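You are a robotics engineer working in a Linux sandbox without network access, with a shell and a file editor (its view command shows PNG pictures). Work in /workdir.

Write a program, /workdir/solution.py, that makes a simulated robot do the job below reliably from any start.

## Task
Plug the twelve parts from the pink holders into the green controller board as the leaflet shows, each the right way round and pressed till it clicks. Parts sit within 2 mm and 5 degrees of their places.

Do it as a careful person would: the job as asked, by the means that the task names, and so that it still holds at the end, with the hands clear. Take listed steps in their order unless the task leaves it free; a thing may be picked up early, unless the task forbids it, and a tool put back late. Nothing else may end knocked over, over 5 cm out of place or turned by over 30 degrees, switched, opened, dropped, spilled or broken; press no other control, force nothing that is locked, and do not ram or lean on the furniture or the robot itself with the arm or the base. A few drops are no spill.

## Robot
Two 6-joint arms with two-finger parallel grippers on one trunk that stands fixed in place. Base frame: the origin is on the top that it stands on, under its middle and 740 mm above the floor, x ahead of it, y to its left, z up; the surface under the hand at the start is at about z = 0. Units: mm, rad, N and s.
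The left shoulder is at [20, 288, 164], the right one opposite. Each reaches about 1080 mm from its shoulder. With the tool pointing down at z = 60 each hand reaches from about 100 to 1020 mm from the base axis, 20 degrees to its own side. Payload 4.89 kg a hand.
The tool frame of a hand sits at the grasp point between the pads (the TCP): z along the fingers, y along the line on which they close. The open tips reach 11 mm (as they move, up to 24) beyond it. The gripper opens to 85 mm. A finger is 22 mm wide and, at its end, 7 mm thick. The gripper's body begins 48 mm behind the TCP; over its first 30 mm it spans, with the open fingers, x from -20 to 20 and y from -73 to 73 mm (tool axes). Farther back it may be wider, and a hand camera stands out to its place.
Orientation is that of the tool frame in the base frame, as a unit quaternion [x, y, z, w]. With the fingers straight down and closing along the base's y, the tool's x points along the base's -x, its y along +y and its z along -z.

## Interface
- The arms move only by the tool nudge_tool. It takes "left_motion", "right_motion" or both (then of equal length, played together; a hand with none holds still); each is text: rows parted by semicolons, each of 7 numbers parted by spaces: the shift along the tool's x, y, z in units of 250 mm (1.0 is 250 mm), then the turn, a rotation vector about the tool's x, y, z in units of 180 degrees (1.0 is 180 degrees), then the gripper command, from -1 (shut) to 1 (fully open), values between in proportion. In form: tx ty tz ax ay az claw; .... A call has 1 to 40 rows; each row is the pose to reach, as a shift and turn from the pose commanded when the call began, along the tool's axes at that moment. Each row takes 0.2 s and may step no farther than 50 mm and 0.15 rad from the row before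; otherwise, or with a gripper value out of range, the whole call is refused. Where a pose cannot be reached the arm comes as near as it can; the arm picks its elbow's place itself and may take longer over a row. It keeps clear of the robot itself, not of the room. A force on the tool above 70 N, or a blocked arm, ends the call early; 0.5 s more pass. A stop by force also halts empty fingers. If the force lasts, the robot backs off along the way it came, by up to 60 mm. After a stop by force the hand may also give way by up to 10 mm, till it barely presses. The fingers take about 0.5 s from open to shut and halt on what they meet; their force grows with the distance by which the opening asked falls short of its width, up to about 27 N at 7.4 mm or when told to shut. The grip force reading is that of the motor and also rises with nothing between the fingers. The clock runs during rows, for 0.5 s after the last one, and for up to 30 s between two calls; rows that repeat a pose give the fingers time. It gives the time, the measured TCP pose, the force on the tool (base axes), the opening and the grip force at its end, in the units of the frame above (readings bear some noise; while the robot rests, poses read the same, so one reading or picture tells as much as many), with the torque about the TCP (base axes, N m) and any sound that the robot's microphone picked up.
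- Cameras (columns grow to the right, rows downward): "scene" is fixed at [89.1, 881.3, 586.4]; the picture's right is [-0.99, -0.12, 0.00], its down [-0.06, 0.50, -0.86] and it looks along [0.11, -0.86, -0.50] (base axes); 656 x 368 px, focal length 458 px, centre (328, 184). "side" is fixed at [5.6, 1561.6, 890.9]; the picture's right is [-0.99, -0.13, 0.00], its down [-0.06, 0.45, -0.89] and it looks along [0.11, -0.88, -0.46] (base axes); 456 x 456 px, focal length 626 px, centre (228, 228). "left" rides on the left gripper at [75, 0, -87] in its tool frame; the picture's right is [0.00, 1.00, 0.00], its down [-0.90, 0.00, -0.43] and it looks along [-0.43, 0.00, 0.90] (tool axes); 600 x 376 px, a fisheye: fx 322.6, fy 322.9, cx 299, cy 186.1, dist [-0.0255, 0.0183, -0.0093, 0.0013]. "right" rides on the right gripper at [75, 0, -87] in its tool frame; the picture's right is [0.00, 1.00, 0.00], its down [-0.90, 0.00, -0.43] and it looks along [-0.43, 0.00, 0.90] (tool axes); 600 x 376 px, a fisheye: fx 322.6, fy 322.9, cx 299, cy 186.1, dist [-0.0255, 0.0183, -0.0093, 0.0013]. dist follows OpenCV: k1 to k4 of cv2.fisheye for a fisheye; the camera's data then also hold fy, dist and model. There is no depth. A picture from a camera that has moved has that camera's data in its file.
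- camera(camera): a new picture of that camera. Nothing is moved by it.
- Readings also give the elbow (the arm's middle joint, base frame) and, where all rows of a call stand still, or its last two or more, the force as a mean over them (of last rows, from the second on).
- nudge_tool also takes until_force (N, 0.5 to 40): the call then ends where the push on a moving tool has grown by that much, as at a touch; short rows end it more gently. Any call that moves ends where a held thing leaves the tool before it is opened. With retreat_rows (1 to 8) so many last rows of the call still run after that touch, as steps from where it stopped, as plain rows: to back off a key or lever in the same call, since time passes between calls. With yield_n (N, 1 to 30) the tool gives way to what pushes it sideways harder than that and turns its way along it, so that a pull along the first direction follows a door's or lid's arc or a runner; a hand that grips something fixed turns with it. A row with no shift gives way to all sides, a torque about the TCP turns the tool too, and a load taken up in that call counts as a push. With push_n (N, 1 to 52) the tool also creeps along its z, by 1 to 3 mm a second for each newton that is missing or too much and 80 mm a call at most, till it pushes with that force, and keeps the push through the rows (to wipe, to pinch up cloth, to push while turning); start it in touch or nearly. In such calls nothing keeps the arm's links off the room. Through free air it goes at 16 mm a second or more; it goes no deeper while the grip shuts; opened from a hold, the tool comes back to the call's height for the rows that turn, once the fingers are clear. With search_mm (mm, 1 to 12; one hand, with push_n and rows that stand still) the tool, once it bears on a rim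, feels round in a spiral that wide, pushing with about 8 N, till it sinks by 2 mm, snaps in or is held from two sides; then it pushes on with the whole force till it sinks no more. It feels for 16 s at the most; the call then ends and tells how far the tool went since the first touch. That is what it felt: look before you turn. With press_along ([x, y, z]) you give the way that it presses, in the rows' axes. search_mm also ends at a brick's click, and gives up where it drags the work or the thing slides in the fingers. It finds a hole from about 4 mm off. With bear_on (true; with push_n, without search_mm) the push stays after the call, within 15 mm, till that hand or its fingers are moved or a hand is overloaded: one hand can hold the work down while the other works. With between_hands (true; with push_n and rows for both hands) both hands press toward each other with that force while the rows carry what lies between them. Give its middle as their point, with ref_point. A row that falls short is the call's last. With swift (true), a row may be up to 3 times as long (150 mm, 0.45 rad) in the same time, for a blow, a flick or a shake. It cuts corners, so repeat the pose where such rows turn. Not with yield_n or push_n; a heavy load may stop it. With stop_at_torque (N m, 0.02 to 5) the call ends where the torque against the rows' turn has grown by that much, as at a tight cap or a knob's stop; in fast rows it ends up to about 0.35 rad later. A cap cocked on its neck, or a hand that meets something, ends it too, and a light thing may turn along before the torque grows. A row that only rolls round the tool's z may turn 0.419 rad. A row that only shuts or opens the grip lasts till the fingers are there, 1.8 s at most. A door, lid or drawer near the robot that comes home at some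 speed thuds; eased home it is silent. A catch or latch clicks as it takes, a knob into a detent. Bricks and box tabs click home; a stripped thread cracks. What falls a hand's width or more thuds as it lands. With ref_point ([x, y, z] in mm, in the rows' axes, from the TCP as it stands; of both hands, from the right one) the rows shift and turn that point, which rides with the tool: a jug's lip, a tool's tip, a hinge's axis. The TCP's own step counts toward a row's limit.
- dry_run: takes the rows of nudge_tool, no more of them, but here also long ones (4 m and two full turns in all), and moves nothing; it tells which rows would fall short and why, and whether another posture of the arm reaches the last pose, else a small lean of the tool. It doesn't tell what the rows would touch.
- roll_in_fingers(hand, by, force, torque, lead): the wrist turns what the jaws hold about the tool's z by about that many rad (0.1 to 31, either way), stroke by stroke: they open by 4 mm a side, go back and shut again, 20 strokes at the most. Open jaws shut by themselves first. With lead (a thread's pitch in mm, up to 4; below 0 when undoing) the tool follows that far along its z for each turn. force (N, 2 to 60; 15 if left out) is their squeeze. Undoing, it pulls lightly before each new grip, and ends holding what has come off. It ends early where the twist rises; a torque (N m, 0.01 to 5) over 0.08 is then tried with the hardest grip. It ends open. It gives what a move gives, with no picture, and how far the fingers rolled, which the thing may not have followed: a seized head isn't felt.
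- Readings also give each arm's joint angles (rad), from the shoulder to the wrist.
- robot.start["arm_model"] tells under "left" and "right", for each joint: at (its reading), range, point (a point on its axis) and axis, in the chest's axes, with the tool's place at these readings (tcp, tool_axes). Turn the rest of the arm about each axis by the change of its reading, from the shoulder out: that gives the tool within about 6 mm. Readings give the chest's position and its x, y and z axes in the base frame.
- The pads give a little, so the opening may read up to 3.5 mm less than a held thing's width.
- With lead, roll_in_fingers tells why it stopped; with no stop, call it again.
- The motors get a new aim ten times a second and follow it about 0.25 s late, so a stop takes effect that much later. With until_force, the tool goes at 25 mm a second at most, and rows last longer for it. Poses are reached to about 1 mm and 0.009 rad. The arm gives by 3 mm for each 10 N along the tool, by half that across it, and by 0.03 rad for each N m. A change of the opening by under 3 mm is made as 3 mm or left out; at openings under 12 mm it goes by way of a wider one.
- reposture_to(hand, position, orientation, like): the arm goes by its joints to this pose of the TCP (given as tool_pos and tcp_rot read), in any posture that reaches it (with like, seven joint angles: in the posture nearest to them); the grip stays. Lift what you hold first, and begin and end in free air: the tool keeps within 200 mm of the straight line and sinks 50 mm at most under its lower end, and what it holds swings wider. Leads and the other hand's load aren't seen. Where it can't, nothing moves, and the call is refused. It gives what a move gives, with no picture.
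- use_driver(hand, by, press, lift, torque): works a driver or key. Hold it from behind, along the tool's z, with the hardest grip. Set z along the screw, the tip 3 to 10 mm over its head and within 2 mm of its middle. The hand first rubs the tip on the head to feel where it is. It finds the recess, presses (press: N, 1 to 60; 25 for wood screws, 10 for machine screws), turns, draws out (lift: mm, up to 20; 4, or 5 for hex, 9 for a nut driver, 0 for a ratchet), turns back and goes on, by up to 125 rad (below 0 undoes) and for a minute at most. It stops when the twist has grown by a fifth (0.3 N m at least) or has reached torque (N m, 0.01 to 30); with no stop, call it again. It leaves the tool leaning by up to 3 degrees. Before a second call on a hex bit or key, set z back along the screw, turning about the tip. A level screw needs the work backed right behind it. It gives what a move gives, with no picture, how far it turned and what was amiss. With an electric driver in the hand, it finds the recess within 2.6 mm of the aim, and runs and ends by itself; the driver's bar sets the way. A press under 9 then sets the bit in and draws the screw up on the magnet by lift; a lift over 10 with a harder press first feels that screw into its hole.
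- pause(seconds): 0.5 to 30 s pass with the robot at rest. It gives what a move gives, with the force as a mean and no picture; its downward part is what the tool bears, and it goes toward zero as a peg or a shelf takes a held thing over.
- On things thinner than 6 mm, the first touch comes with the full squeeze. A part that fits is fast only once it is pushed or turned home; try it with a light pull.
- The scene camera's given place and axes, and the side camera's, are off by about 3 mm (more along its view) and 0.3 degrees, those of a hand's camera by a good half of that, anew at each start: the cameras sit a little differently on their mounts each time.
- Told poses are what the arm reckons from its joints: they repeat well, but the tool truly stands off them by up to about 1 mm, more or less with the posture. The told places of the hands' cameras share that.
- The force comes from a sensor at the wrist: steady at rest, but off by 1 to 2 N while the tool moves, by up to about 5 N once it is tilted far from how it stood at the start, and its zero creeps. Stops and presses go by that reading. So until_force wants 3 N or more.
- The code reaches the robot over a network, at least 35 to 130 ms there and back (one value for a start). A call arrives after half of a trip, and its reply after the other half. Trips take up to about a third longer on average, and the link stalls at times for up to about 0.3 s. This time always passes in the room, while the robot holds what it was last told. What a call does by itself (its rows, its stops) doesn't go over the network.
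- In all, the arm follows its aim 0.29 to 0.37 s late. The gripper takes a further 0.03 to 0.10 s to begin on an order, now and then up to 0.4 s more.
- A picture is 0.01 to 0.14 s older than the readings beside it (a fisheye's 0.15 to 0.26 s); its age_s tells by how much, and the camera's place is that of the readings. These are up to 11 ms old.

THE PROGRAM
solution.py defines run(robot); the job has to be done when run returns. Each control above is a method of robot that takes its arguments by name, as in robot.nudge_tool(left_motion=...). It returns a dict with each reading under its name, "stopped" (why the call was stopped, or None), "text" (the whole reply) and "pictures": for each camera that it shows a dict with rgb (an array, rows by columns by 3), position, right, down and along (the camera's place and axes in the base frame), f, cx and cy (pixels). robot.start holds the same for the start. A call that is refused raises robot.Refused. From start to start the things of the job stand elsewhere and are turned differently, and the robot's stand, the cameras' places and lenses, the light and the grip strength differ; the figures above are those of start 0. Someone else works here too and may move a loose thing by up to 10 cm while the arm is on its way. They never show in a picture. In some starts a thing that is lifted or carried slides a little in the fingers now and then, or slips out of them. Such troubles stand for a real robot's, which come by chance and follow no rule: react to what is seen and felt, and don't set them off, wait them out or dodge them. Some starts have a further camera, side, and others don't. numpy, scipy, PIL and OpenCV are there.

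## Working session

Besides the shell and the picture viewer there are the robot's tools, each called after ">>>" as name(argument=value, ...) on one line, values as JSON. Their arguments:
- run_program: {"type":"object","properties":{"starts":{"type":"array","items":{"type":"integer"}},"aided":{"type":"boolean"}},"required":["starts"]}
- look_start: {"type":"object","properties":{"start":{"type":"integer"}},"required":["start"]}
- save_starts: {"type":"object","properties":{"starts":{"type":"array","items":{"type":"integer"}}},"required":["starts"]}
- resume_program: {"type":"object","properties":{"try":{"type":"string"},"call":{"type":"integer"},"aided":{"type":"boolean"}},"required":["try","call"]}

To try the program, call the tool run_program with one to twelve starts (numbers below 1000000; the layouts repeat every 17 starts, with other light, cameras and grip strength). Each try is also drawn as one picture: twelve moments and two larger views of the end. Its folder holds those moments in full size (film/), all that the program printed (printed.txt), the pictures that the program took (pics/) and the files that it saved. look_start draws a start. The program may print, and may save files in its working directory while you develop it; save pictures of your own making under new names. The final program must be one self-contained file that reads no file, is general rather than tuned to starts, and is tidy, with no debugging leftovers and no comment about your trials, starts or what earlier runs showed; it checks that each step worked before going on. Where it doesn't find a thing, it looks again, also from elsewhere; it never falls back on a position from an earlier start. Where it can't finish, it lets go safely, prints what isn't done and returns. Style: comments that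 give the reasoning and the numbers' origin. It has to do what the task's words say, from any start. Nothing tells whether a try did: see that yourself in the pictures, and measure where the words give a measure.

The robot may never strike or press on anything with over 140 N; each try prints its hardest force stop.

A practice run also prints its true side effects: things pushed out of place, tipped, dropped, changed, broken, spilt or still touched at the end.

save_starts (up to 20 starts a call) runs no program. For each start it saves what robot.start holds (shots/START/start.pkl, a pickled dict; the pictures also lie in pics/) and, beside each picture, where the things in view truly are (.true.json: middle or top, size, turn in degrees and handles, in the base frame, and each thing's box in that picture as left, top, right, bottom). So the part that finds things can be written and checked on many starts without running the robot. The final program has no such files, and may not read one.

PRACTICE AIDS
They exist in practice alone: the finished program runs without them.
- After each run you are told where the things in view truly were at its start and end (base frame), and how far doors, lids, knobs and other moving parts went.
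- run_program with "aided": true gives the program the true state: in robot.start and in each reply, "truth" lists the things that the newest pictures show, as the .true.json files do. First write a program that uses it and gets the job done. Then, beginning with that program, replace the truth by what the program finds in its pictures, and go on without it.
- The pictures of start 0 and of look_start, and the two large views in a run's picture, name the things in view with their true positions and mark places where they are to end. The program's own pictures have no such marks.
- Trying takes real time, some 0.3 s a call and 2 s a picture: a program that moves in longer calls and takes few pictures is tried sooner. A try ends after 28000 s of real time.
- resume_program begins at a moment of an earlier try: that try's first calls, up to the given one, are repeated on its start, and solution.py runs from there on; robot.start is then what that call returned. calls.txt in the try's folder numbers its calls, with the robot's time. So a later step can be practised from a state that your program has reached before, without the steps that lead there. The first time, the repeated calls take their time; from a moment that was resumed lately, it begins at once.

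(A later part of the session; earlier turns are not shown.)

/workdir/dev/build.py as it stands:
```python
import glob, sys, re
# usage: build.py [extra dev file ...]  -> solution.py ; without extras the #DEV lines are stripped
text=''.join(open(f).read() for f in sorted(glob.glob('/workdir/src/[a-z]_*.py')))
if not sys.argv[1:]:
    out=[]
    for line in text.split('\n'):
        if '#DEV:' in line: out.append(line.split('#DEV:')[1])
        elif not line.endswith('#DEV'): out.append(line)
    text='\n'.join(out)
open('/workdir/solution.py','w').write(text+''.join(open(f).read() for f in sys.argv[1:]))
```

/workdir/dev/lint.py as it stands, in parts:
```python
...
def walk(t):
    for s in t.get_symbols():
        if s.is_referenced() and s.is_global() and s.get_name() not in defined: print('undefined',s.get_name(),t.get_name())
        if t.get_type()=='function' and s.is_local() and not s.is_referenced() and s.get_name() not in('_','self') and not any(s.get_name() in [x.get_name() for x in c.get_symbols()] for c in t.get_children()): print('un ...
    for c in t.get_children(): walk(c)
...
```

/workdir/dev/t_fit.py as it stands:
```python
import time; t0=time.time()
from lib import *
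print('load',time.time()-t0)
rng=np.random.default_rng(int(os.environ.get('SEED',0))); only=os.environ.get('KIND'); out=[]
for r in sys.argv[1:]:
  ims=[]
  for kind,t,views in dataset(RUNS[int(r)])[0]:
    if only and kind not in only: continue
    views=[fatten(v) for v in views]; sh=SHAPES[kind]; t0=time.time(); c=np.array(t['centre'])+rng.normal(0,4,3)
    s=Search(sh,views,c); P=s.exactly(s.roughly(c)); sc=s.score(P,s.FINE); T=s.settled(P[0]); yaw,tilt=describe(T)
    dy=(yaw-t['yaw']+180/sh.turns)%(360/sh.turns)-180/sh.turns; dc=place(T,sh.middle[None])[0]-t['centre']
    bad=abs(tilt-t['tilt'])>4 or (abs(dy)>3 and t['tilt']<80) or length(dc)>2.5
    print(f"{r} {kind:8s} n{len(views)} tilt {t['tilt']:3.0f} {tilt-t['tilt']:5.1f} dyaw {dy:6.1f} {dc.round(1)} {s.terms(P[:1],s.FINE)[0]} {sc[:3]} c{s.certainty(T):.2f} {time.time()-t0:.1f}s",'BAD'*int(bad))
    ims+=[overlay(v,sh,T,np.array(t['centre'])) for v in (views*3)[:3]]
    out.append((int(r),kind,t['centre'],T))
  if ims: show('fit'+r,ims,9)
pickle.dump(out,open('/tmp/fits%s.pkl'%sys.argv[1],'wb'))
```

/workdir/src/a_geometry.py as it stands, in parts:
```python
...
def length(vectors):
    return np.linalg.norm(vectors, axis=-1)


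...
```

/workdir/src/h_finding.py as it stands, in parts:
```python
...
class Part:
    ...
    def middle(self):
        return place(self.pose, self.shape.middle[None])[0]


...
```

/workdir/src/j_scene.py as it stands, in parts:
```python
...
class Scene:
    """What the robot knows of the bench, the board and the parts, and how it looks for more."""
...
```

```bash
cd /workdir/dev; sed -i "s/if t.get_type()=='function' and s.is_local()/if 0 and s.is_local()/" lint.py; ls /tmp/*.pkl; (python t_fit.py 0 1 2 > /tmp/f0.txt 2>&1 &  python t_fit.py 3 4 5 > /tmp/f1.txt 2>&1; wait); cat /tmp/f0.txt /tmp/f1.txt | cut -c1-150
```

```text
/tmp/015_start18.pkl
/tmp/015_start19.pkl
/tmp/015_start24.pkl
/tmp/015_start26.pkl
/tmp/015_start31.pkl
/tmp/015_start33.pkl
/tmp/cols.pkl
/tmp/fits0.pkl
/tmp/fits3.pkl
/tmp/log.pkl
/tmp/sess_017_start0.pkl
/tmp/sess_017_start1.pkl
/tmp/sess_017_start16.pkl
/tmp/sess_017_start9.pkl
load 5.439280986785889
0 terminal n3 tilt   0   0.0 dyaw   -0.3 [-1.1 -0.  -0.1] [0.36 0.03 0.34 0.04] [0.54 0.4  0.39] c0.32 3.0s 
0 relay    n1 tilt   0   0.0 dyaw   -0.7 [-0.6 -0.6  0.3] [0.55 0.18 0.36 0.51] [0.89 0.84 0.81] c0.45 1.3s 
0 knob     n3 tilt   0   0.0 dyaw   -4.9 [-0.4 -1.8 -0.4] [0.87 0.06 0.3  0.22] [0.84 0.7  0.69] c0.30 3.0s BAD
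0 display  n3 tilt  18   0.5 dyaw    0.2 [ 0.7 -1.3  0.5] [0.69 0.17 0.29 0.32] [0.77 0.66 0.52] c0.43 2.8s 
0 motor    n3 tilt   0   0.0 dyaw    0.3 [ 0.6 -1.6  0. ] [0.36 0.03 0.27 0.24] [0.58 0.34 0.33] c0.36 3.6s 
0 buzzer   n3 tilt  91   1.0 dyaw    2.5 [ 0.5 -2.  -0.4] [ 0.79  0.08  0.34 -0.  ] [0.71 0.69 0.68] c0.34 3.1s 
0 tilt     n3 tilt   0   0.0 dyaw    1.5 [ 0.6 -0.5  0.4] [0.65 0.08 0.35 0.23] [0.79 0.62 0.58] c0.45 2.8s 
0 radio    n3 tilt  12  -1.2 dyaw   -0.2 [1.3 1.1 0.3] [0.73 0.41 0.44 0.11] [0.74 0.53 0.51] c0.30 2.8s 
0 motor    n3 tilt  63  -1.0 dyaw   -1.9 [0.4 0.1 0.7] [0.53 0.04 0.31 0.16] [0.66 0.5  0.38] c0.39 3.5s 
0 cpu      n3 tilt   0   0.0 dyaw   -0.4 [0.5 0.7 1. ] [0.43 0.06 0.6  0.42] [1.05 0.49 0.45] c0.74 2.7s 
0 terminal n3 tilt   0   0.0 dyaw    0.1 [ 0.1  1.  -0.1] [0.5  0.01 0.33 0.14] [0.65 0.55 0.48] c0.39 2.8s 
0 fuse     n3 tilt   0   0.0 dyaw   -0.7 [0.6 1.  0.3] [0.73 0.03 0.33 0.  ] [0.68 0.66 0.57] c0.29 2.1s 
1 display  n3 tilt   0   0.0 dyaw   -0.1 [ 0.7 -0.4  0. ] [0.7  0.09 0.43 0.4 ] [0.99 0.79 0.58] c0.61 3.0s 
1 motor    n3 tilt   0   0.0 dyaw   -1.0 [ 0.1 -0.7  0. ] [0.41 0.04 0.37 0.22] [0.7  0.49 0.38] c0.38 2.8s 
1 buzzer   n3 tilt  91  -1.7 dyaw   -4.2 [-0.  -0.3 -0.8] [ 0.77  0.05  0.37 -0.  ] [0.74 0.74 0.73] c0.37 2.4s 
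1 relay    n3 tilt   0   0.0 dyaw   -0.6 [-0.3 -0.2  0.3] [0.48 0.06 0.37 0.34] [0.79 0.65 0.47] c0.52 2.6s 
1 terminal n3 tilt  90  -0.0 dyaw  -66.1 [-0.2 -0.6  0. ] [0.44 0.03 0.36 0.02] [0.58 0.5  0.34] c0.34 2.0s 
1 knob     n3 tilt   0   0.0 dyaw    1.7 [-0.8 -0.4 -0.4] [0.89 0.1  0.35 0.22] [0.9  0.76 0.76] c0.45 2.0s 
1 radio    n3 tilt  90   0.0 dyaw -174.9 [-0.6 -1.1  0. ] [ 0.67  0.17  0.34 -0.01] [0.61 0.57 0.44] c0.30 2.9s 
1 fuse     n3 tilt   0   0.0 dyaw    0.7 [-0.9 -0.7  0.3] [0.81 0.07 0.31 0.  ] [0.69 0.67 0.63] c0.33 2.4s 
1 motor    n3 tilt   0   0.0 dyaw    0.7 [-0.7 -1.6  0. ] [0.4  0.06 0.36 0.21] [0.66 0.42 0.41] c0.42 2.1s 
1 tilt     n1 tilt   0   0.0 dyaw   -0.1 [-0.9 -2.2  0.4] [0.81 0.11 0.44 0.43] [1.07 0.89 0.82] c0.74 1.0s 
1 cpu      n2 tilt   0   0.0 dyaw    0.1 [ 0.3 -0.9  1. ] [0.46 0.01 0.64 0.46] [1.14 0.55 0.53] c0.83 2.7s 
2 terminal n3 tilt   0   0.0 dyaw    0.8 [ 0.4  0.  -0.1] [0.46 0.06 0.35 0.16] [0.66 0.53 0.49] c0.41 2.5s 
2 relay    n3 tilt  90  -0.0 dyaw   -0.4 [ 1.3 -0.  -0.5] [0.49 0.04 0.41 0.03] [0.66 0.62 0.42] c0.35 3.5s 
2 motor    n3 tilt   0   0.0 dyaw    0.8 [0.8 0.7 0. ] [0.31 0.03 0.34 0.25] [0.63 0.37 0.32] c0.45 3.4s 
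2 display  n3 tilt  63   0.6 dyaw   -0.3 [ 1.4  1.7 -0.3] [0.53 0.1  0.4  0.08] [0.69 0.63 0.55] c0.44 2.9s 
2 buzzer   n3 tilt  91  -1.6 dyaw   -3.0 [ 0.9  2.  -1. ] [0.67 0.02 0.3  0.09] [0.68 0.59 0.59] c0.35 2.4s 
2 cpu      n3 tilt   0   0.0 dyaw   -0.2 [1.  1.3 1. ] [0.54 0.04 0.61 0.42] [1.12 0.48 0.47] c0.82 3.3s 
2 knob     n3 tilt   0   0.0 dyaw   -2.3 [ 0.5  1.1 -0.4] [0.9  0.1  0.35 0.19] [0.88 0.76 0.76] c0.39 2.4s 
2 tilt     n3 tilt   0   0.0 dyaw    0.7 [ 0.9 -0.2  0.4] [0.62 0.05 0.35 0.34] [0.85 0.67 0.6 ] c0.49 2.6s 
2 fuse     n3 tilt   0   0.0 dyaw   -1.3 [1.4 0.2 0.3] [0.69 0.03 0.41 0.  ] [0.74 0.71 0.64] c0.32 1.6s 
2 motor    n2 tilt   0   0.0 dyaw    0.5 [0.5 0.3 0. ] [0.2  0.03 0.38 0.21] [0.6  0.41 0.36] c0.46 1.6s 
2 terminal n2 tilt   0   0.0 dyaw    0.7 [ 0.7  0.8 -0.1] [0.51 0.01 0.4  0.05] [0.68 0.54 0.49] c0.36 2.1s 
2 radio    n3 tilt   0   0.0 dyaw    0.4 [ 0.2  0.7 -0.5] [0.77 0.17 0.52 0.11] [0.92 0.77 0.55] c0.53 2.2s 
load 5.346280813217163
3 display  n3 tilt   0   0.0 dyaw    0.0 [-0.5  1.6  0. ] [0.64 0.04 0.47 0.37] [1.   0.85 0.67] c0.63 3.4s 
3 relay    n3 tilt   0   0.0 dyaw   -0.3 [-0.  -0.4  0.3] [0.36 0.03 0.36 0.28] [0.7  0.59 0.44] c0.45 3.4s 
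3 motor    n3 tilt   0   0.0 dyaw   -0.5 [0.  0.4 0. ] [0.39 0.1  0.42 0.27] [0.75 0.46 0.44] c0.51 3.4s 
3 knob     n3 tilt   0   0.0 dyaw   -2.1 [-0.2  0.3 -0.4] [0.94 0.27 0.41 0.21] [0.93 0.79 0.79] c0.34 3.6s 
3 buzzer   n3 tilt   0   0.0 dyaw   -0.6 [1.2 0.8 0.3] [0.83 0.08 0.43 0.38] [1.05 0.88 0.86] c0.53 3.2s 
3 terminal n3 tilt   0   0.0 dyaw   -0.7 [ 0.3  1.  -0.1] [0.52 0.05 0.4  0.03] [0.66 0.54 0.51] c0.36 2.8s 
3 motor    n3 tilt   0   0.0 dyaw   -1.1 [0.7 0.1 0. ] [0.43 0.03 0.35 0.3 ] [0.74 0.4  0.39] c0.45 2.8s 
3 tilt     n3 tilt   0   1.4 dyaw   -0.5 [0.8 1.  1.7] [0.72 0.08 0.48 0.39] [1.05 0.8  0.71] c0.68 3.4s 
3 radio    n3 tilt  52   0.0 dyaw   -0.4 [0.4 1.2 1. ] [0.71 0.31 0.47 0.06] [0.77 0.63 0.49] c0.38 2.6s 
3 terminal n3 tilt   0   0.0 dyaw    0.1 [ 0.9  1.  -0.1] [0.56 0.04 0.41 0.07] [0.72 0.59 0.57] c0.38 2.7s 
3 fuse     n3 tilt   0   0.0 dyaw   -0.4 [0.5 0.5 0.3] [0.52 0.06 0.46 0.  ] [0.7  0.68 0.63] c0.38 2.9s 
3 cpu      n3 tilt   0   0.0 dyaw   -0.1 [ 0.6 -0.3  1. ] [0.51 0.05 0.52 0.36] [0.97 0.58 0.53] c0.58 2.0s 
4 motor    n3 tilt   0   0.0 dyaw   -0.6 [ 1.  -0.5  0. ] [0.36 0.05 0.32 0.24] [0.64 0.39 0.38] c0.42 3.0s 
4 knob     n3 tilt   0   0.0 dyaw    0.6 [ 0.8 -0.9 -0.4] [0.79 0.05 0.3  0.3 ] [0.86 0.67 0.66] c0.42 2.5s 
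4 relay    n3 tilt   0   0.0 dyaw   -1.2 [ 0.6 -1.1  0.3] [0.68 0.08 0.35 0.34] [0.87 0.77 0.49] c0.50 4.0s 
4 buzzer   n3 tilt 180  -0.0 dyaw   -0.1 [1.4 1.2 0.3] [ 0.59  0.03  0.43 -0.  ] [0.71 0.68 0.67] c0.42 2.5s 
4 motor    n3 tilt  63   0.1 dyaw    0.4 [1.8 0.8 0.4] [0.36 0.04 0.31 0.09] [0.54 0.39 0.31] c0.36 2.9s 
4 display  n3 tilt   0   0.0 dyaw    0.4 [1.4 0.3 0. ] [0.58 0.03 0.41 0.31] [0.87 0.72 0.62] c0.51 2.8s 
4 radio    n3 tilt   0   0.0 dyaw   -0.3 [-0.1  0.4 -0.5] [0.64 0.28 0.53 0.08] [0.82 0.7  0.44] c0.39 3.1s 
4 terminal n3 tilt 180  -0.0 dyaw   -0.0 [ 0.2 -0.  -0.1] [ 0.3   0.02  0.44 -0.  ] [0.58 0.51 0.39] c0.43 2.4s 
4 terminal n3 tilt   0   0.0 dyaw   -0.8 [ 0.1 -0.5 -0.1] [0.38 0.03 0.43 0.14] [0.7  0.53 0.44] c0.50 2.6s 
4 tilt     n3 tilt   0   0.0 dyaw    0.2 [ 1.  -0.3  0.4] [0.52 0.03 0.48 0.36] [0.95 0.68 0.64] c0.54 3.4s 
4 cpu      n3 tilt   0   0.0 dyaw   -0.1 [0.6 0.9 1. ] [0.56 0.06 0.51 0.37] [0.99 0.48 0.45] c0.64 3.1s 
4 fuse     n3 tilt   0   0.0 dyaw    0.1 [0.3 0.1 0.3] [0.55 0.06 0.33 0.  ] [0.58 0.57 0.54] c0.33 1.9s 
5 motor    n3 tilt   0   0.0 dyaw    0.2 [ 2. -1.  0.] [0.32 0.03 0.35 0.23] [0.64 0.42 0.37] c0.41 2.4s 
5 buzzer   n3 tilt  91   3.7 dyaw   11.4 [ 2.  -0.1 -0.4] [0.65 0.04 0.37 0.08] [0.74 0.71 0.69] c0.41 2.2s 
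5 terminal n3 tilt   0   0.0 dyaw    0.1 [ 1.5 -0.4 -0.1] [0.59 0.03 0.42 0.04] [0.73 0.62 0.55] c0.44 3.3s 
5 relay    n3 tilt   0   0.0 dyaw    0.2 [ 2.  -0.   0.3] [0.69 0.05 0.43 0.42] [1.01 0.86 0.57] c0.57 2.6s 
5 knob     n3 tilt  90  -2.0 dyaw  178.3 [2.  0.1 0.6] [0.99 0.05 0.45 0.04] [0.95 0.93 0.92] c0.47 3.2s 
5 radio    n3 tilt   0   0.0 dyaw   -1.4 [ 1.8  0.1 -0.5] [0.75 0.24 0.52 0.09] [0.88 0.72 0.53] c0.37 2.3s 
5 display  n3 tilt   0   0.0 dyaw   -0.4 [1.2 0.6 0. ] [0.65 0.05 0.43 0.39] [0.98 0.79 0.51] c0.56 2.9s 
5 cpu      n3 tilt  28   0.3 dyaw    0.2 [ 0.5 -0.3  1.7] [0.53 0.06 0.6  0.38] [1.08 0.47 0.46] c0.79 1.5s 
5 terminal n3 tilt   0   0.0 dyaw    1.7 [ 0.9  0.5 -0.1] [0.24 0.01 0.33 0.07] [0.49 0.34 0.34] c0.32 1.0s 
5 tilt     n3 tilt   0   0.0 dyaw   -0.1 [ 1.2 -0.4  0.4] [0.69 0.04 0.52 0.39] [1.08 0.83 0.78] c0.61 1.0s 
5 motor    n2 tilt   0   0.0 dyaw    0.9 [ 1.1 -0.4  0. ] [0.4  0.04 0.41 0.17] [0.7  0.46 0.45] c0.43 0.8s 
5 fuse     n3 tilt   0   0.0 dyaw    0.4 [ 1.4 -0.1  0.3] [0.55 0.03 0.41 0.  ] [0.68 0.66 0.6 ] c0.40 0.8s 
```

```bash
cd /workdir; cat > dev/r_wrap.py <<'EOF'


import pickle, time, resource, builtins, sys, traceback
np.set_printoptions(precision=2, suppress=True, linewidth=200)
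_out=open('out.txt','w')
def print(*a): 
    builtins.print(f'[{len(Logged.log)-1}]',*a,file=_out,flush=True)
_NAMES={'radio card':'radio','processor module':'cpu','display module':'display','buzzer':'buzzer','motor driver':'motor','tilt sensor':'tilt','speed knob':'knob','terminal block':'terminal','fuse':'fuse','relay':'relay'}
class Logged:
    """dev: records every call"""
    log=[]; truth=[]
    def __init__(s, robot):
        s.r=robot; s.start=robot.start; s.Refused=robot.Refused; s.f=open('log.pkl','wb'); s.add('start',{},robot.start)
    def add(s,name,k,r):
        s.log.append(0); r=dict(r)
        if name not in('start','camera'): r.pop('pictures',None)
        else: Logged.truth=r.get('truth') or []
        if r.get('heard') and 'snap' not in str(r['heard']): print('   HEARD',r['heard'])
        if r.get('stopped') and not any(w in r['stopped'] for w in('it sank','as much as was asked')): print('   STOPPED',r['stopped'][:200])
        pickle.dump((name+':'+'/'.join(f.name for f in traceback.extract_stack()[-8:-2] if f.name not in('act','play','run','_run','<module>','_examine')),k,r),s.f); s.f.flush()
    def __getattr__(s, name):
        f=getattr(s.r,name)
        def call(**k):
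            r=f(**k); s.add(name,k,r); return r
        return call
_old_examine=Scene.examine
def _examine(self,part,*a):
    _old_examine(self,part,*a)
    near=[t for t in Logged.truth if t['name'] in _NAMES and (length(t['centre'][:2]-part.middle[:2])<20 or not part.examined and _NAMES[t['name']]==part.kind)]
    if Logged.truth: print('      truth',[(_NAMES[t['name']],t['centre'],t['yaw'],t['tilt']) for t in near])
Scene.examine=_examine
_run=run
def run(robot):
    t0=time.time()
    try: _run(Logged(robot))
    except BaseException: print(traceback.format_exc()); raise
    finally: print('real',round(time.time()-t0),'cpu',round(time.process_time()),'MB',resource.getrusage(0).ru_maxrss//1024)
EOF
python dev/build.py dev/r_wrap.py; df -h /workdir /tmp | cat; du -sh runs
```

```text
Filesystem      Size  Used Avail Use% Mounted on
/dev/vda        252G  2.9G   79G   4% /
/dev/vda        252G  2.9G   79G   4% /
1001M	runs
```

>>> run_program(starts=[2,14,16,1], aided=true)

```text
start 2: the program ran to its end; ended at 1199 s after 523 calls; force stops 0; side effects: none; picture: runs/019_start2/film.png
truly, at the start (base frame, mm): radio card middle [328.0, -335.0, 10.0], turned -91.0 degrees; processor module middle [105.0, -196.0, 8.0], turned 177.0 degrees; display module middle [176.0, -867.0, 10.0], turned 88.0 degrees; buzzer middle [97.0, -783.0, 12.0], turned -173.0 degrees; motor driver middle [177.0, -282.0, 12.0], turned 1.0 degrees; tilt sensor middle [57.0, -272.0, 8.0], turned 92.0 degrees; speed knob middle [190.0, -615.0, 9.0], turned -111.0 degrees; motor driver middle [388.0, -857.0, 12.0], turned 80.0 degrees; terminal block middle [173.0, -495.0, 11.0], turned 61.0 degrees; fuse middle [490.0, -327.0, 13.0], turned -68.0 degrees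; relay middle [250.0, -713.0, 24.0], turned 131.0 degrees; terminal block middle [339.0, -635.0, 12.0], turned -100.0 degrees; roller middle [378.0, -20.0, 22.0], turned 0.0 degrees; roller middle [332.0, -20.0, 22.0], turned 0.0 degrees; roller middle [378.0, 40.0, 22.0], turned 0.0 degrees; module holder middle [295.0, -740.0, 8.0], turned -90.0 degrees
truly, at the end (base frame, mm): radio card middle [363.0, -403.0, 23.0], turned -90.0 degrees; processor module middle [363.0, -461.0, 22.0], turned -89.0 degrees; display module middle [363.0, -519.0, 24.0], turned -90.0 degrees; buzzer middle [363.0, -577.0, 24.0], turned -88.0 degrees; motor driver middle [313.0, -403.0, 26.0], turned -89.0 degrees; tilt sensor middle [313.0, -461.0, 22.0], turned -90.0 degrees; speed knob middle [313.0, -519.0, 29.0], turned -90.0 degrees; motor driver middle [313.0, -577.0, 26.0], turned -91.0 degrees; terminal block middle [263.0, -403.0, 24.0], turned -90.0 degrees; fuse middle [263.0, -461.0, 27.0], turned 90.0 degrees; relay middle [263.0, -519.0, 28.0], turned -89.0 degrees; terminal block middle [263.0, -577.0, 24.0], turned -90.0 degrees

start 14: the program ran to its end; ended at 1004 s after 427 calls; force stops 0; side effects: none; picture: runs/019_start14/film.png
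truly, at the start (base frame, mm): radio card middle [214.0, -68.0, 10.0], turned 0.0 degrees; processor module middle [74.0, 231.0, 8.0], turned 164.0 degrees; display module middle [123.0, -131.0, 10.0], turned 27.0 degrees; buzzer middle [195.0, -284.0, 10.0], turned -117.0 degrees; motor driver middle [335.0, -233.0, 15.0], turned 146.0 degrees; tilt sensor middle [417.0, 72.0, 8.0], turned 37.0 degrees; speed knob middle [241.0, -374.0, 19.0], turned 13.0 degrees; motor driver middle [231.0, -484.0, 12.0], turned 121.0 degrees; terminal block middle [436.0, -17.0, 11.0], turned 174.0 degrees; fuse middle [389.0, 237.0, 13.0], turned -125.0 degrees; relay middle [392.0, -322.0, 14.0], turned -78.0 degrees; terminal block middle [163.0, 48.0, 11.0], turned -1.0 degrees; controller leaflet middle [570.0, -167.0, 133.0], turned -89.0 degrees; module holder middle [295.0, -340.0, 8.0], turned -90.0 degrees; module holder middle [295.0, 160.0, 8.0], turned -90.0 degrees
truly, at the end (base frame, mm): radio card middle [363.0, -3.0, 23.0], turned -90.0 degrees; processor module middle [363.0, -61.0, 22.0], turned -90.0 degrees; display module middle [363.0, -119.0, 24.0], turned -90.0 degrees; buzzer middle [363.0, -177.0, 24.0], turned -91.0 degrees; motor driver middle [313.0, -3.0, 26.0], turned -90.0 degrees; tilt sensor middle [313.0, -61.0, 22.0], turned -90.0 degrees; speed knob middle [313.0, -119.0, 29.0], turned -91.0 degrees; motor driver middle [313.0, -177.0, 26.0], turned -90.0 degrees; terminal block middle [263.0, -177.0, 24.0], turned -90.0 degrees; fuse middle [263.0, -61.0, 27.0], turned 90.0 degrees; relay middle [263.0, -119.0, 28.0], turned -90.0 degrees; terminal block middle [263.0, -3.0, 24.0], turned -90.0 degrees

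start 16: the program ran to its end; ended at 1120 s after 475 calls; force stops 2, the hardest at 87 N; side effects: omni leaflet was pushed out of place; picture: runs/019_start16/film.png
truly, at the start (base frame, mm): radio card middle [413.0, -63.0, 10.0], turned 69.0 degrees; processor module middle [319.0, 106.0, 12.0], turned 178.0 degrees; display module middle [180.0, -3.0, 10.0], turned -12.0 degrees; buzzer middle [439.0, -277.0, 12.0], turned 109.0 degrees; motor driver middle [169.0, 307.0, 12.0], turned -92.0 degrees; tilt sensor middle [413.0, 220.0, 8.0], turned 23.0 degrees; speed knob middle [427.0, -121.0, 11.0], turned -93.0 degrees; motor driver middle [279.0, -352.0, 22.0], turned -91.0 degrees; terminal block middle [250.0, 131.0, 21.0], turned 32.0 degrees; fuse middle [265.0, 345.0, 13.0], turned 147.0 degrees; relay middle [167.0, -129.0, 14.0], turned 40.0 degrees; terminal block middle [140.0, -190.0, 11.0], turned 94.0 degrees; controller leaflet middle [563.0, -5.0, 133.0], turned -94.0 degrees; module holder middle [285.0, -331.0, 8.0], turned -86.0 degrees; roller middle [378.0, 430.0, 22.0], turned 0.0 degrees; roller middle [332.0, 430.0, 22.0], turned 0.0 degrees
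truly, at the end (base frame, mm): radio card middle [363.0, 47.0, 23.0], turned -90.0 degrees; processor module middle [344.0, 18.0, 21.0], turned 135.0 degrees; display module middle [363.0, -69.0, 24.0], turned -90.0 degrees; buzzer middle [363.0, -127.0, 24.0], turned -93.0 degrees; motor driver middle [313.0, 47.0, 26.0], turned -91.0 degrees; tilt sensor middle [313.0, -11.0, 22.0], turned -90.0 degrees; speed knob middle [313.0, -69.0, 29.0], turned -90.0 degrees; motor driver middle [313.0, -127.0, 26.0], turned -90.0 degrees; terminal block middle [263.0, 47.0, 24.0], turned -90.0 degrees; fuse middle [263.0, -11.0, 27.0], turned 90.0 degrees; relay middle [263.0, -69.0, 28.0], turned -90.0 degrees; terminal block middle [263.0, -127.0, 24.0], turned -90.0 degrees

start 1: the program ran to its end; ended at 900 s after 415 calls; force stops 0; side effects: none; picture: runs/019_start1/film.png
truly, at the start (base frame, mm): radio card middle [260.0, 50.0, 12.0], turned 179.0 degrees; processor module middle [501.0, 150.0, 8.0], turned 115.0 degrees; display module middle [261.0, -235.0, 13.0], turned 151.0 degrees; buzzer middle [145.0, -76.0, 12.0], turned 77.0 degrees; motor driver middle [365.0, 65.0, 12.0], turned 108.0 degrees; tilt sensor middle [111.0, -45.0, 8.0], turned -112.0 degrees; speed knob middle [388.0, -265.0, 9.0], turned 108.0 degrees; motor driver middle [165.0, -144.0, 12.0], turned 129.0 degrees; terminal block middle [145.0, 217.0, 11.0], turned -119.0 degrees; fuse middle [181.0, 311.0, 13.0], turned 46.0 degrees; relay middle [201.0, -394.0, 14.0], turned 179.0 degrees; terminal block middle [299.0, -512.0, 11.0], turned 84.0 degrees; controller leaflet middle [543.0, -160.0, 133.0], turned -96.0 degrees; module holder middle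 [295.0, 160.0, 8.0], turned -90.0 degrees; roller middle [378.0, 380.0, 22.0], turned 0.0 degrees; roller middle [332.0, 380.0, 22.0], turned 0.0 degrees
truly, at the end (base frame, mm): radio card middle [363.0, -3.0, 23.0], turned -89.0 degrees; processor module middle [363.0, -61.0, 22.0], turned -91.0 degrees; display module middle [363.0, -119.0, 24.0], turned -89.0 degrees; buzzer middle [363.0, -177.0, 24.0], turned -91.0 degrees; motor driver middle [313.0, -3.0, 26.0], turned -90.0 degrees; tilt sensor middle [313.0, -61.0, 22.0], turned -91.0 degrees; speed knob middle [313.0, -119.0, 29.0], turned -90.0 degrees; motor driver middle [313.0, -177.0, 26.0], turned -90.0 degrees; terminal block middle [263.0, -3.0, 24.0], turned -90.0 degrees; fuse middle [263.0, -61.0, 27.0], turned -90.0 degrees; relay middle [263.0, -119.0, 28.0], turned -90.0 degrees; terminal block middle [263.0, -177.0, 24.0], turned -90.0 degrees
```

```bash
cd /workdir; ls runs | tail -5; tail -n1 runs/019_*/out.txt; cut -c1-230 runs/019_start16/out.txt | head -150
```

```text
018_start9
019_start1
019_start14
019_start16
019_start2
==> runs/019_start1/out.txt <==
[415] real 1133 cpu 74 MB 415

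==> runs/019_start14/out.txt <==
[427] real 1223 cpu 77 MB 432

==> runs/019_start16/out.txt <==
[475] real 1463 cpu 88 MB 436

==> runs/019_start2/out.txt <==
[523] real 1472 cpu 87 MB 441
[38] board 0.48 [310.31 -39.89  -0.25] 6 [-0.25  0.01 -0.37 -0.    0.   -0.  ] [ 2.85  0.41 -2.67  0.    0.    0.  ]
[38]    found motor [169. 308.  16.] 0.69 radio [413. -63.   9.] 0.55 knob [ 427. -120.   10.] 0.54 cpu [319. 105.  14.] 0.52 relay [ 167. -129.   14.] 0.46 display [179.  -3.   9.] 0.44 terminal [250. 131.  20.] 0.44 motor [ 279.
[38] ('radio', -87, 53) 77.3
[42]    examine radio n2 [414.4 -63.2   9.5] yaw 69 z 1.00 c 0.38 lead 0.13 [0.68 0.31 0.46 0.08]
[42]       truth [('radio', [413.0, -63.0, 10.0], 69.0, 0)]
[42]    move right cost 2.3 plugs True width 20.0 play 5.0 lean 0 tilt 0 goal tilt 0 [363.  47.  13.]
[45]    hover 0.57 [ 0.43  1.43  0.    0.   -0.    1.18]
[47]    down [ 0.03 -0.12 -0.33  0.   -0.   -0.  ] None
[48]    gap 19.8 of 20.0 force [0.2 0.5 1.2] 25.3
[53]    held 0.33 slid True [0.63 0.1  4.25] [-0. -0. -0.]
[53]    board 0.39 [ 0.12  0.52 -0.    0.    0.   -0.  ]
[54]    aim [-0.24  0.88  9.01]
[55]    push [-1.24  0.08 -5.69] [ 0.2 -0.4  2.3] snap [[-0.9, -0.8, -7.7]]  it sank and bears again, or is held from two sides; the com
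[57] ('cpu', -29, 53) 145.1
[62]    examine cpu n2 [319.3 105.6  13. ] yaw 178 z 0.86 c 0.65 lead 0.44 [0.42 0.03 0.47 0.36]
[62]       truth [('cpu', [319.0, 106.0, 12.0], 178.0, 28)]
[62]    move left cost 2.9 plugs True width 34.0 play 5.0 lean 0 tilt 30 goal tilt 0 [363. -11.  13.]
[66]    hover 0.74 [ 0.09 -0.36 -0.21  0.    0.13 -0.23]
[68]    down [ 0.53 -0.41 -0.82  0.   -0.    0.  ] None
[69]    gap 33.9 of 34.0 force [ 0.  -0.6  2. ] 24.5
[75]    held 0.65 slid False [ 0.45 -0.74  0.  ] [0.  2.8 0. ]
[75]    board 0.65 [-0.23 -0.17 -0.    0.    0.    0.  ]
[76]    aim [ 0.25 -0.14  9.63]
[77]    push [-0.15 -0.14 -2.87] [ 0.  -0.5  0.6] snap [[-0.2, -0.7, -8.2]] it sank and bears again, or is held from two sides; the comm
[79] ('display', 29, 53) 204.4
[84]    examine display n2 [179.9  -2.2  10. ] yaw -12 z 1.00 c 0.62 lead 0.28 [0.58 0.05 0.4  0.43]
[84]       truth [('display', [180.0, -3.0, 10.0], -12.0, 0)]
[84]    move left cost 2.2 plugs True width 26.0 play 5.0 lean 0 tilt 0 goal tilt 0 [363. -69.  13.]
[87]    hover 0.58 [-0.    0.11 -0.    0.    0.    0.17]
[89]    down [ 0.48 -0.04  0.02  0.    0.    0.  ] None
[90]    gap 25.9 of 26.0 force [ 0.2 -1.3  0.5] 24.9
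[96]    held 0.38 slid False [-0.8  -0.43 -0.  ] [-0.  -0.2 -0. ]
[96]    board 0.60 [-0.21 -0.16  0.    0.    0.   -0.  ]
[97]    aim [0.41 0.67 9.25]
[98]    push [-0.19  0.17 -1.15] [-0.2 -1.2  1.7] snap [[0.1, -0.1, -7.4]] it sank and bears again, or is held from two sides; the comm
[100] ('buzzer', 87, 53) 256.5
[106]    examine buzzer n2 [ 440.2 -276.3   10.8] yaw 112 z -0.13 c 0.31 lead 0.26 [ 0.55  0.01  0.31 -0.  ]
[108]    examine buzzer n3 [ 439.8 -276.6   11. ] yaw 114 z -0.08 c 0.36 lead 0.27 [0.54 0.   0.32 0.08]
[108]       truth [('buzzer', [439.0, -277.0, 12.0], 109.0, 91)]
[108]    move left cost 9.9 plugs False width 24.0 play 5.0 lean 60 tilt 35 goal tilt 60 [150.  88.   0.]
[111]    hover 0.55 [ 0.39  0.57  0.15  0.98 -0.66 -0.09]
[113]    down [-0.87  0.09 -0.38  0.   -0.   -0.  ] None
[114]    gap 24.0 of 24.0 force [ 1.8 -0.7 -1. ] 24.6
[119]    held 0.32 slid False [-0.78  0.65  0.  ] [-0.   1.7  0. ]
[121]    set down [ 0.1 -0.  -1.3] [-0.2  1.   2.4]
[128]    examine buzzer n2 [150.1  87.6  10.3] yaw -35 z 1.00 c 0.54 lead 0.19 [0.78 0.08 0.36 0.36]
[128]       truth [('buzzer', [150.0, 87.0, 10.0], -39.0, 0)]
[128]    move right cost 2.1 plugs True width 24.0 play 5.0 lean 0 tilt 0 goal tilt 0 [ 363. -127.   13.]
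[133]    hover 0.60 [ 1.46  0.66 -0.   -0.   -0.   -3.13]
[135]    down [ 0.27  0.75  0.16 -0.    0.    0.  ] None
[136]    gap 23.7 of 24.0 force [-0.3  0.8  0.2] 25.2
[140]    held 0.20 slid False [-0.85 -0.11  0.  ] [-0.  -0.2  0. ]
[140]    board 0.24 [-0.09  0.16 -0.    0.    0.    0.  ]
[141]    aim [-0.17 -0.38  8.85]
[142]    push [ 0.43 -0.78 -0.35] [1.2 0.3 0.3] snap [[0.2, -0.4, -5.6]]  it sank and bears again, or is held from two sides; the com
[142]    push [ 0.43 -0.78 -0.35] [1.2 0.3 0.3] snap [[0.2, -0.4, -5.6]]  it sank and bears again, or is held from two sides; the com
[144] ('tilt', -29, 3) 347.7
[149]    examine tilt n2 [413.6 219.8   8.4] yaw 22 z 1.00 c 0.58 lead 0.21 [0.6  0.02 0.39 0.38]
[149]       truth [('tilt', [413.0, 220.0, 8.0], 23.0, 0)]
[149]    move left cost 2.1 plugs True width 22.0 play 5.0 lean 0 tilt 0 goal tilt 0 [313. -11.  13.]
[154]    hover 0.68 [-0.05  0.89  0.    0.   -0.    0.12]
[156]    down [ 0.25  0.17 -0.43 -0.   -0.    0.  ] None
[157]    gap 22.1 of 22.0 force [ 0.4 -0.1 -0.1] 24.8
[163]    held 0.38 slid False [-1.01 -0.61  0.  ] [-0.   1.5 -0. ]
[163]    board 0.66 [ 0.13  0.14 -0.01  0.    0.    0.  ]
[164]    aim [ 0.02 -0.01  8.3 ]
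[165]    push [-0.08 -0.41  0.1 ] [0.8 0.3 0.8] snap [[-0.3, -0.4, -1.3]] it sank and bears again, or is held from two sides; the comm
[167] ('knob', 29, 3) 406.9
[173]    examine knob n2 [ 427.5 -120.4   10.2] yaw 87 z 0.03 c 0.50 lead 0.10 [1.02 0.1  0.44 0.12]
[175]    examine knob n3 [ 427.4 -120.3   10.3] yaw 87 z 0.03 c 0.43 lead 0.08 [0.95 0.11 0.4  0.06]
[175]       truth [('knob', [427.0, -121.0, 11.0], -93.0, 90)]
[175]    move right cost 17.6 plugs False width 21.8 play 5.0 lean 90 tilt 13 goal tilt 0 [ 438. -388.   11.]
[180]    hover 0.63 [ 0.11  0.01  0.46 -0.15  0.64  0.02]
[182]    down [ 0.13 -0.09  0.23  0.   -0.   -0.  ] None
[183]    gap 22.1 of 21.8 force [-0.5  0.4 -0.7] 24.7
[187]    held 0.32 slid False [0.06 1.6  0.  ] [-0.   2.1  0. ]
[189]    set down [-0.3 -0.1 -0.8] [0.2 0.4 0.4]
[197]    examine knob n2 [ 446.1 -388.8   11.1] yaw 88 z 0.02 c 0.48 lead 0.03 [ 0.96  0.03  0.49 -0.04]
[199]    examine knob n3 [ 446.  -388.7   11.1] yaw -90 z 0.01 c 0.42 lead 0.03 [0.83 0.19 0.4  0.1 ]
[202]    examine knob n4 [ 446.  -388.8   11.1] yaw 89 z 0.01 c 0.37 lead 0.07 [0.98 0.11 0.37 0.01]
[202]       truth [('knob', [445.0, -390.0, 11.0], -90.0, 90)]
[202]    move right cost 9.3 plugs False width 21.8 play 5.0 lean 60 tilt 29 goal tilt 60 [150.  88.   0.]
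[205]    hover 0.30 [-0.37 -0.64 -0.1   4.12 -2.41 -0.04]
[207]    down [-0.35  0.2   0.43 -0.    0.    0.  ] None
[208]    gap 22.1 of 21.8 force [-0.6  0.4  0.3] 25.2
[210]    STOPPED stopped in row 13 (right hand): the force on the tool passed its limit at 71 N (the readings are from after the stop); the commanded pose is now the measured one
[210]    recover from: the right hand stopped 99 mm short (stopped in row 13 (right hand): the force on the tool passed its limit at 71 N (the readings are from after the stop); the commanded pose is now the measured one)
[211]    HEARD pop, pop
[211]    STOPPED stopped in row 13 (right hand): the force on the tool passed its limit at 87 N (the readings are from after the stop); the commanded pose is now the measured one
[211]    recover again: the right hand stopped 66 mm short (stopped in row 13 (right hand): the force on the tool passed its limit at 87 N (the readings are from after the stop); the commanded pose is now the measured one)
[214]    held 0.02 slid True [-3.54 -0.12  1.84] [ 0.  -0.8 -0. ]
[216]    set down [-0.   0.3  3.3] [0.2 2.4 1.7]
[219] TROUBLE the right hand stopped 99 mm short (stopped in row 13 (right hand): the force on the tool passed its limit at 71 N (the readings are from after the stop); the commanded pose is now the measured one)
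[224]    examine knob n2 [146.7  88.9   9.3] yaw -149 z -0.09 c 0.40 lead 0.13 [1.07 0.27 0.43 0.11]
[228]    examine knob n3 [146.5  88.7  10.3] yaw 41 z -0.06 c 0.42 lead 0.08 [0.92 0.19 0.38 0.14]
[228]       truth [('knob', [146.0, 89.0, 11.0], 29.0, 90)]
[228]    move left cost 17.9 plugs False width 21.8 play 5.0 lean 90 tilt 16 goal tilt 0 [142.  88.  11.]
[233]    hover 0.45 [-0.12 -0.56  0.68  1.17 -0.33 -0.07]
[235]    down [ 0.02 -0.18  0.3  -0.   -0.    0.  ] None
[236]    gap 22.1 of 21.8 force [-1.  -0.3  0.4] 24.3
[241]    held 0.28 slid False [-0.08 -0.98  0.  ] [ 0.  -0.4  0. ]
[243]    set down [ 0.7 -0.3 -0.1] [ 0.3 -1.   0.3]
[250]    examine knob n2 [151.3  87.4  10.9] yaw -91 z 0.00 c 0.33 lead 0.06 [ 0.95  0.12  0.35 -0.03]
[253]    examine knob n3 [151.2  87.3  10. ] yaw 90 z -0.01 c 0.40 lead 0.09 [1.   0.08 0.36 0.08]
[253]       truth [('knob', [151.0, 87.0, 11.0], -90.0, 90)]
[253]    move right cost 9.8 plugs False width 21.8 play 5.0 lean 45 tilt 45 goal tilt 45 [ 542. -356.    0.]
[257]    hover 0.36 [ 0.17  0.08 -0.62  0.21 -0.43  0.  ]
[259]    down [ 0.24 -0.73 -0.41 -0.01  0.   -0.  ] None
[260]    gap 22.1 of 21.8 force [0.  1.1 0.2] 25.1
[265]    held 0.19 slid False [-1.11  0.03 -0.  ] [ 0.  -1.9 -0. ]
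[267]    set down [ 0.8 -0.1  0. ] [1.4 0.5 1.5]
[274]    examine knob n2 [ 541.8 -356.4    8.6] yaw -151 z 1.00 c 0.44 lead 0.14 [0.86 0.04 0.33 0.21]
[274]       truth [('knob', [541.0, -357.0, 9.0], -149.0, 0)]
[274]    move right cost 1.7 plugs True width 21.8 play 5.0 lean 0 tilt 0 goal tilt 0 [313. -69.  20.]
[278]    hover 0.47 [ 0.78  1.17 -0.   -0.    0.    3.5 ]
[280]    down [-0.08 -0.29 -0.02 -0.   -0.   -0.  ] None
[281]    gap 22.1 of 21.8 force [-0.1  0.6  0.1] 24.5
[286]    held 0.23 slid False [0.34 0.2  0.  ] [ 0.  -1.9 -0. ]
[286]    board 0.24 [-0.17  0.23 -0.    0.    0.    0.  ]
[287]    aim [ 0.23 -0.18 11.09]
[288]    push [ 1.03 -0.58 -0.31] [2.4 0.9 0.1] snap [[0.4, -0.5, -1.7]]  it sank and bears again, or is held from two sides; the com
[288]    push [ 1.03 -0.58 -0.31] [2.4 0.9 0.1] snap [[0.4, -0.5, -1.7]]  it sank and bears again, or is held from two sides; the com
[290] ('motor', -87, 3) 679.6
[296]    examine motor n2 [169.  307.6  12. ] yaw -92 z 1.00 c 0.48 lead 0.33 [0.4  0.02 0.33 0.31]
[296]       truth [('motor', [169.0, 307.0, 12.0], -92.0, 0)]
[296]    move right cost 4.1 plugs True width 28.0 play 5.0 lean 8 tilt 8 goal tilt 8 [313.  47.  13.]
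[301]    hover 0.58 [-0.22  1.33 -0.   -0.   -0.   -0.29]
[303]    down [ 0.37 -0.04  0.33 -0.    0.    0.  ] None
[304]    gap 28.2 of 28.0 force [0.5 0.  0.6] 25.0
[308]    held 0.40 slid False [-0.15  1.33 -0.  ] [0. 1. 0.]
[308]    board 0.28 [-0.15  0.36 -0.    0.    0.   -0.  ]
[310]    aim [ 0.83  0.47 12.19]
[311]    push [ 1.13  2.07 -2.11] [0.3 0.4 1.6] None [[0.6, 1.4, -13.9]]  it sank and bears again, or is held from two sides; the com
[318]    examine motor n2 [314.2  47.5  27.1] yaw -91 z 1.00 c 0.56 lead 0.27 [0.29 0.04 0.39 0.34]
[318]       truth [('motor', [313.0, 47.0, 27.0], -91.0, 0)]
[322]    press [ 0.27  0.69 -0.24] [-7.6 -4.8 35.3] snap
[324] ('motor', 87, 3) 760.7
[330]    examine motor n2 [ 280.3 -351.6   22. ] yaw -90 z 1.00 c 0.43 lead 0.13 [0.32 0.05 0.29 0.29]
[330]       truth [('motor', [279.0, -352.0, 22.0], -91.0, 0)]
[330]    move left cost 2.8 plugs True width 22.0 play 5.0 lean 0 tilt 0 goal tilt 0 [ 313. -127.   13.]
[334]    hover 0.53 [-0.05 -0.25 -0.   -0.    0.   -0.31]
[336]    down [-0.44 -0.24 -0.03  0.    0.    0.  ] None
[337]    gap 22.4 of 22.0 force [-0.7 -0.5  0.2] 24.9
[341]    held 0.36 slid False [-1.43 -0.93  0.  ] [ 0.   1.4 -0. ]
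[341]    board 0.62 [-0.19  0.15 -0.    0.    0.    0.  ]
[342]    aim [-0.48  0.54  8.79]
[343]    push [-0.58  0.64 -0.01] [ 1.4 -2.  -0.5] snap [[-0.5, 0.2, -1.4]] it sank and bears again, or is held from two sides; the comm
[345] ('fuse', -29, -47) 810.3
[351]    examine fuse n2 [265.6 344.9  13.3] yaw -34 z 1.00 c 0.36 lead 0.21 [0.6  0.08 0.36 0.  ]
[351]       truth [('fuse', [265.0, 345.0, 13.0], 147.0, 0)]
```

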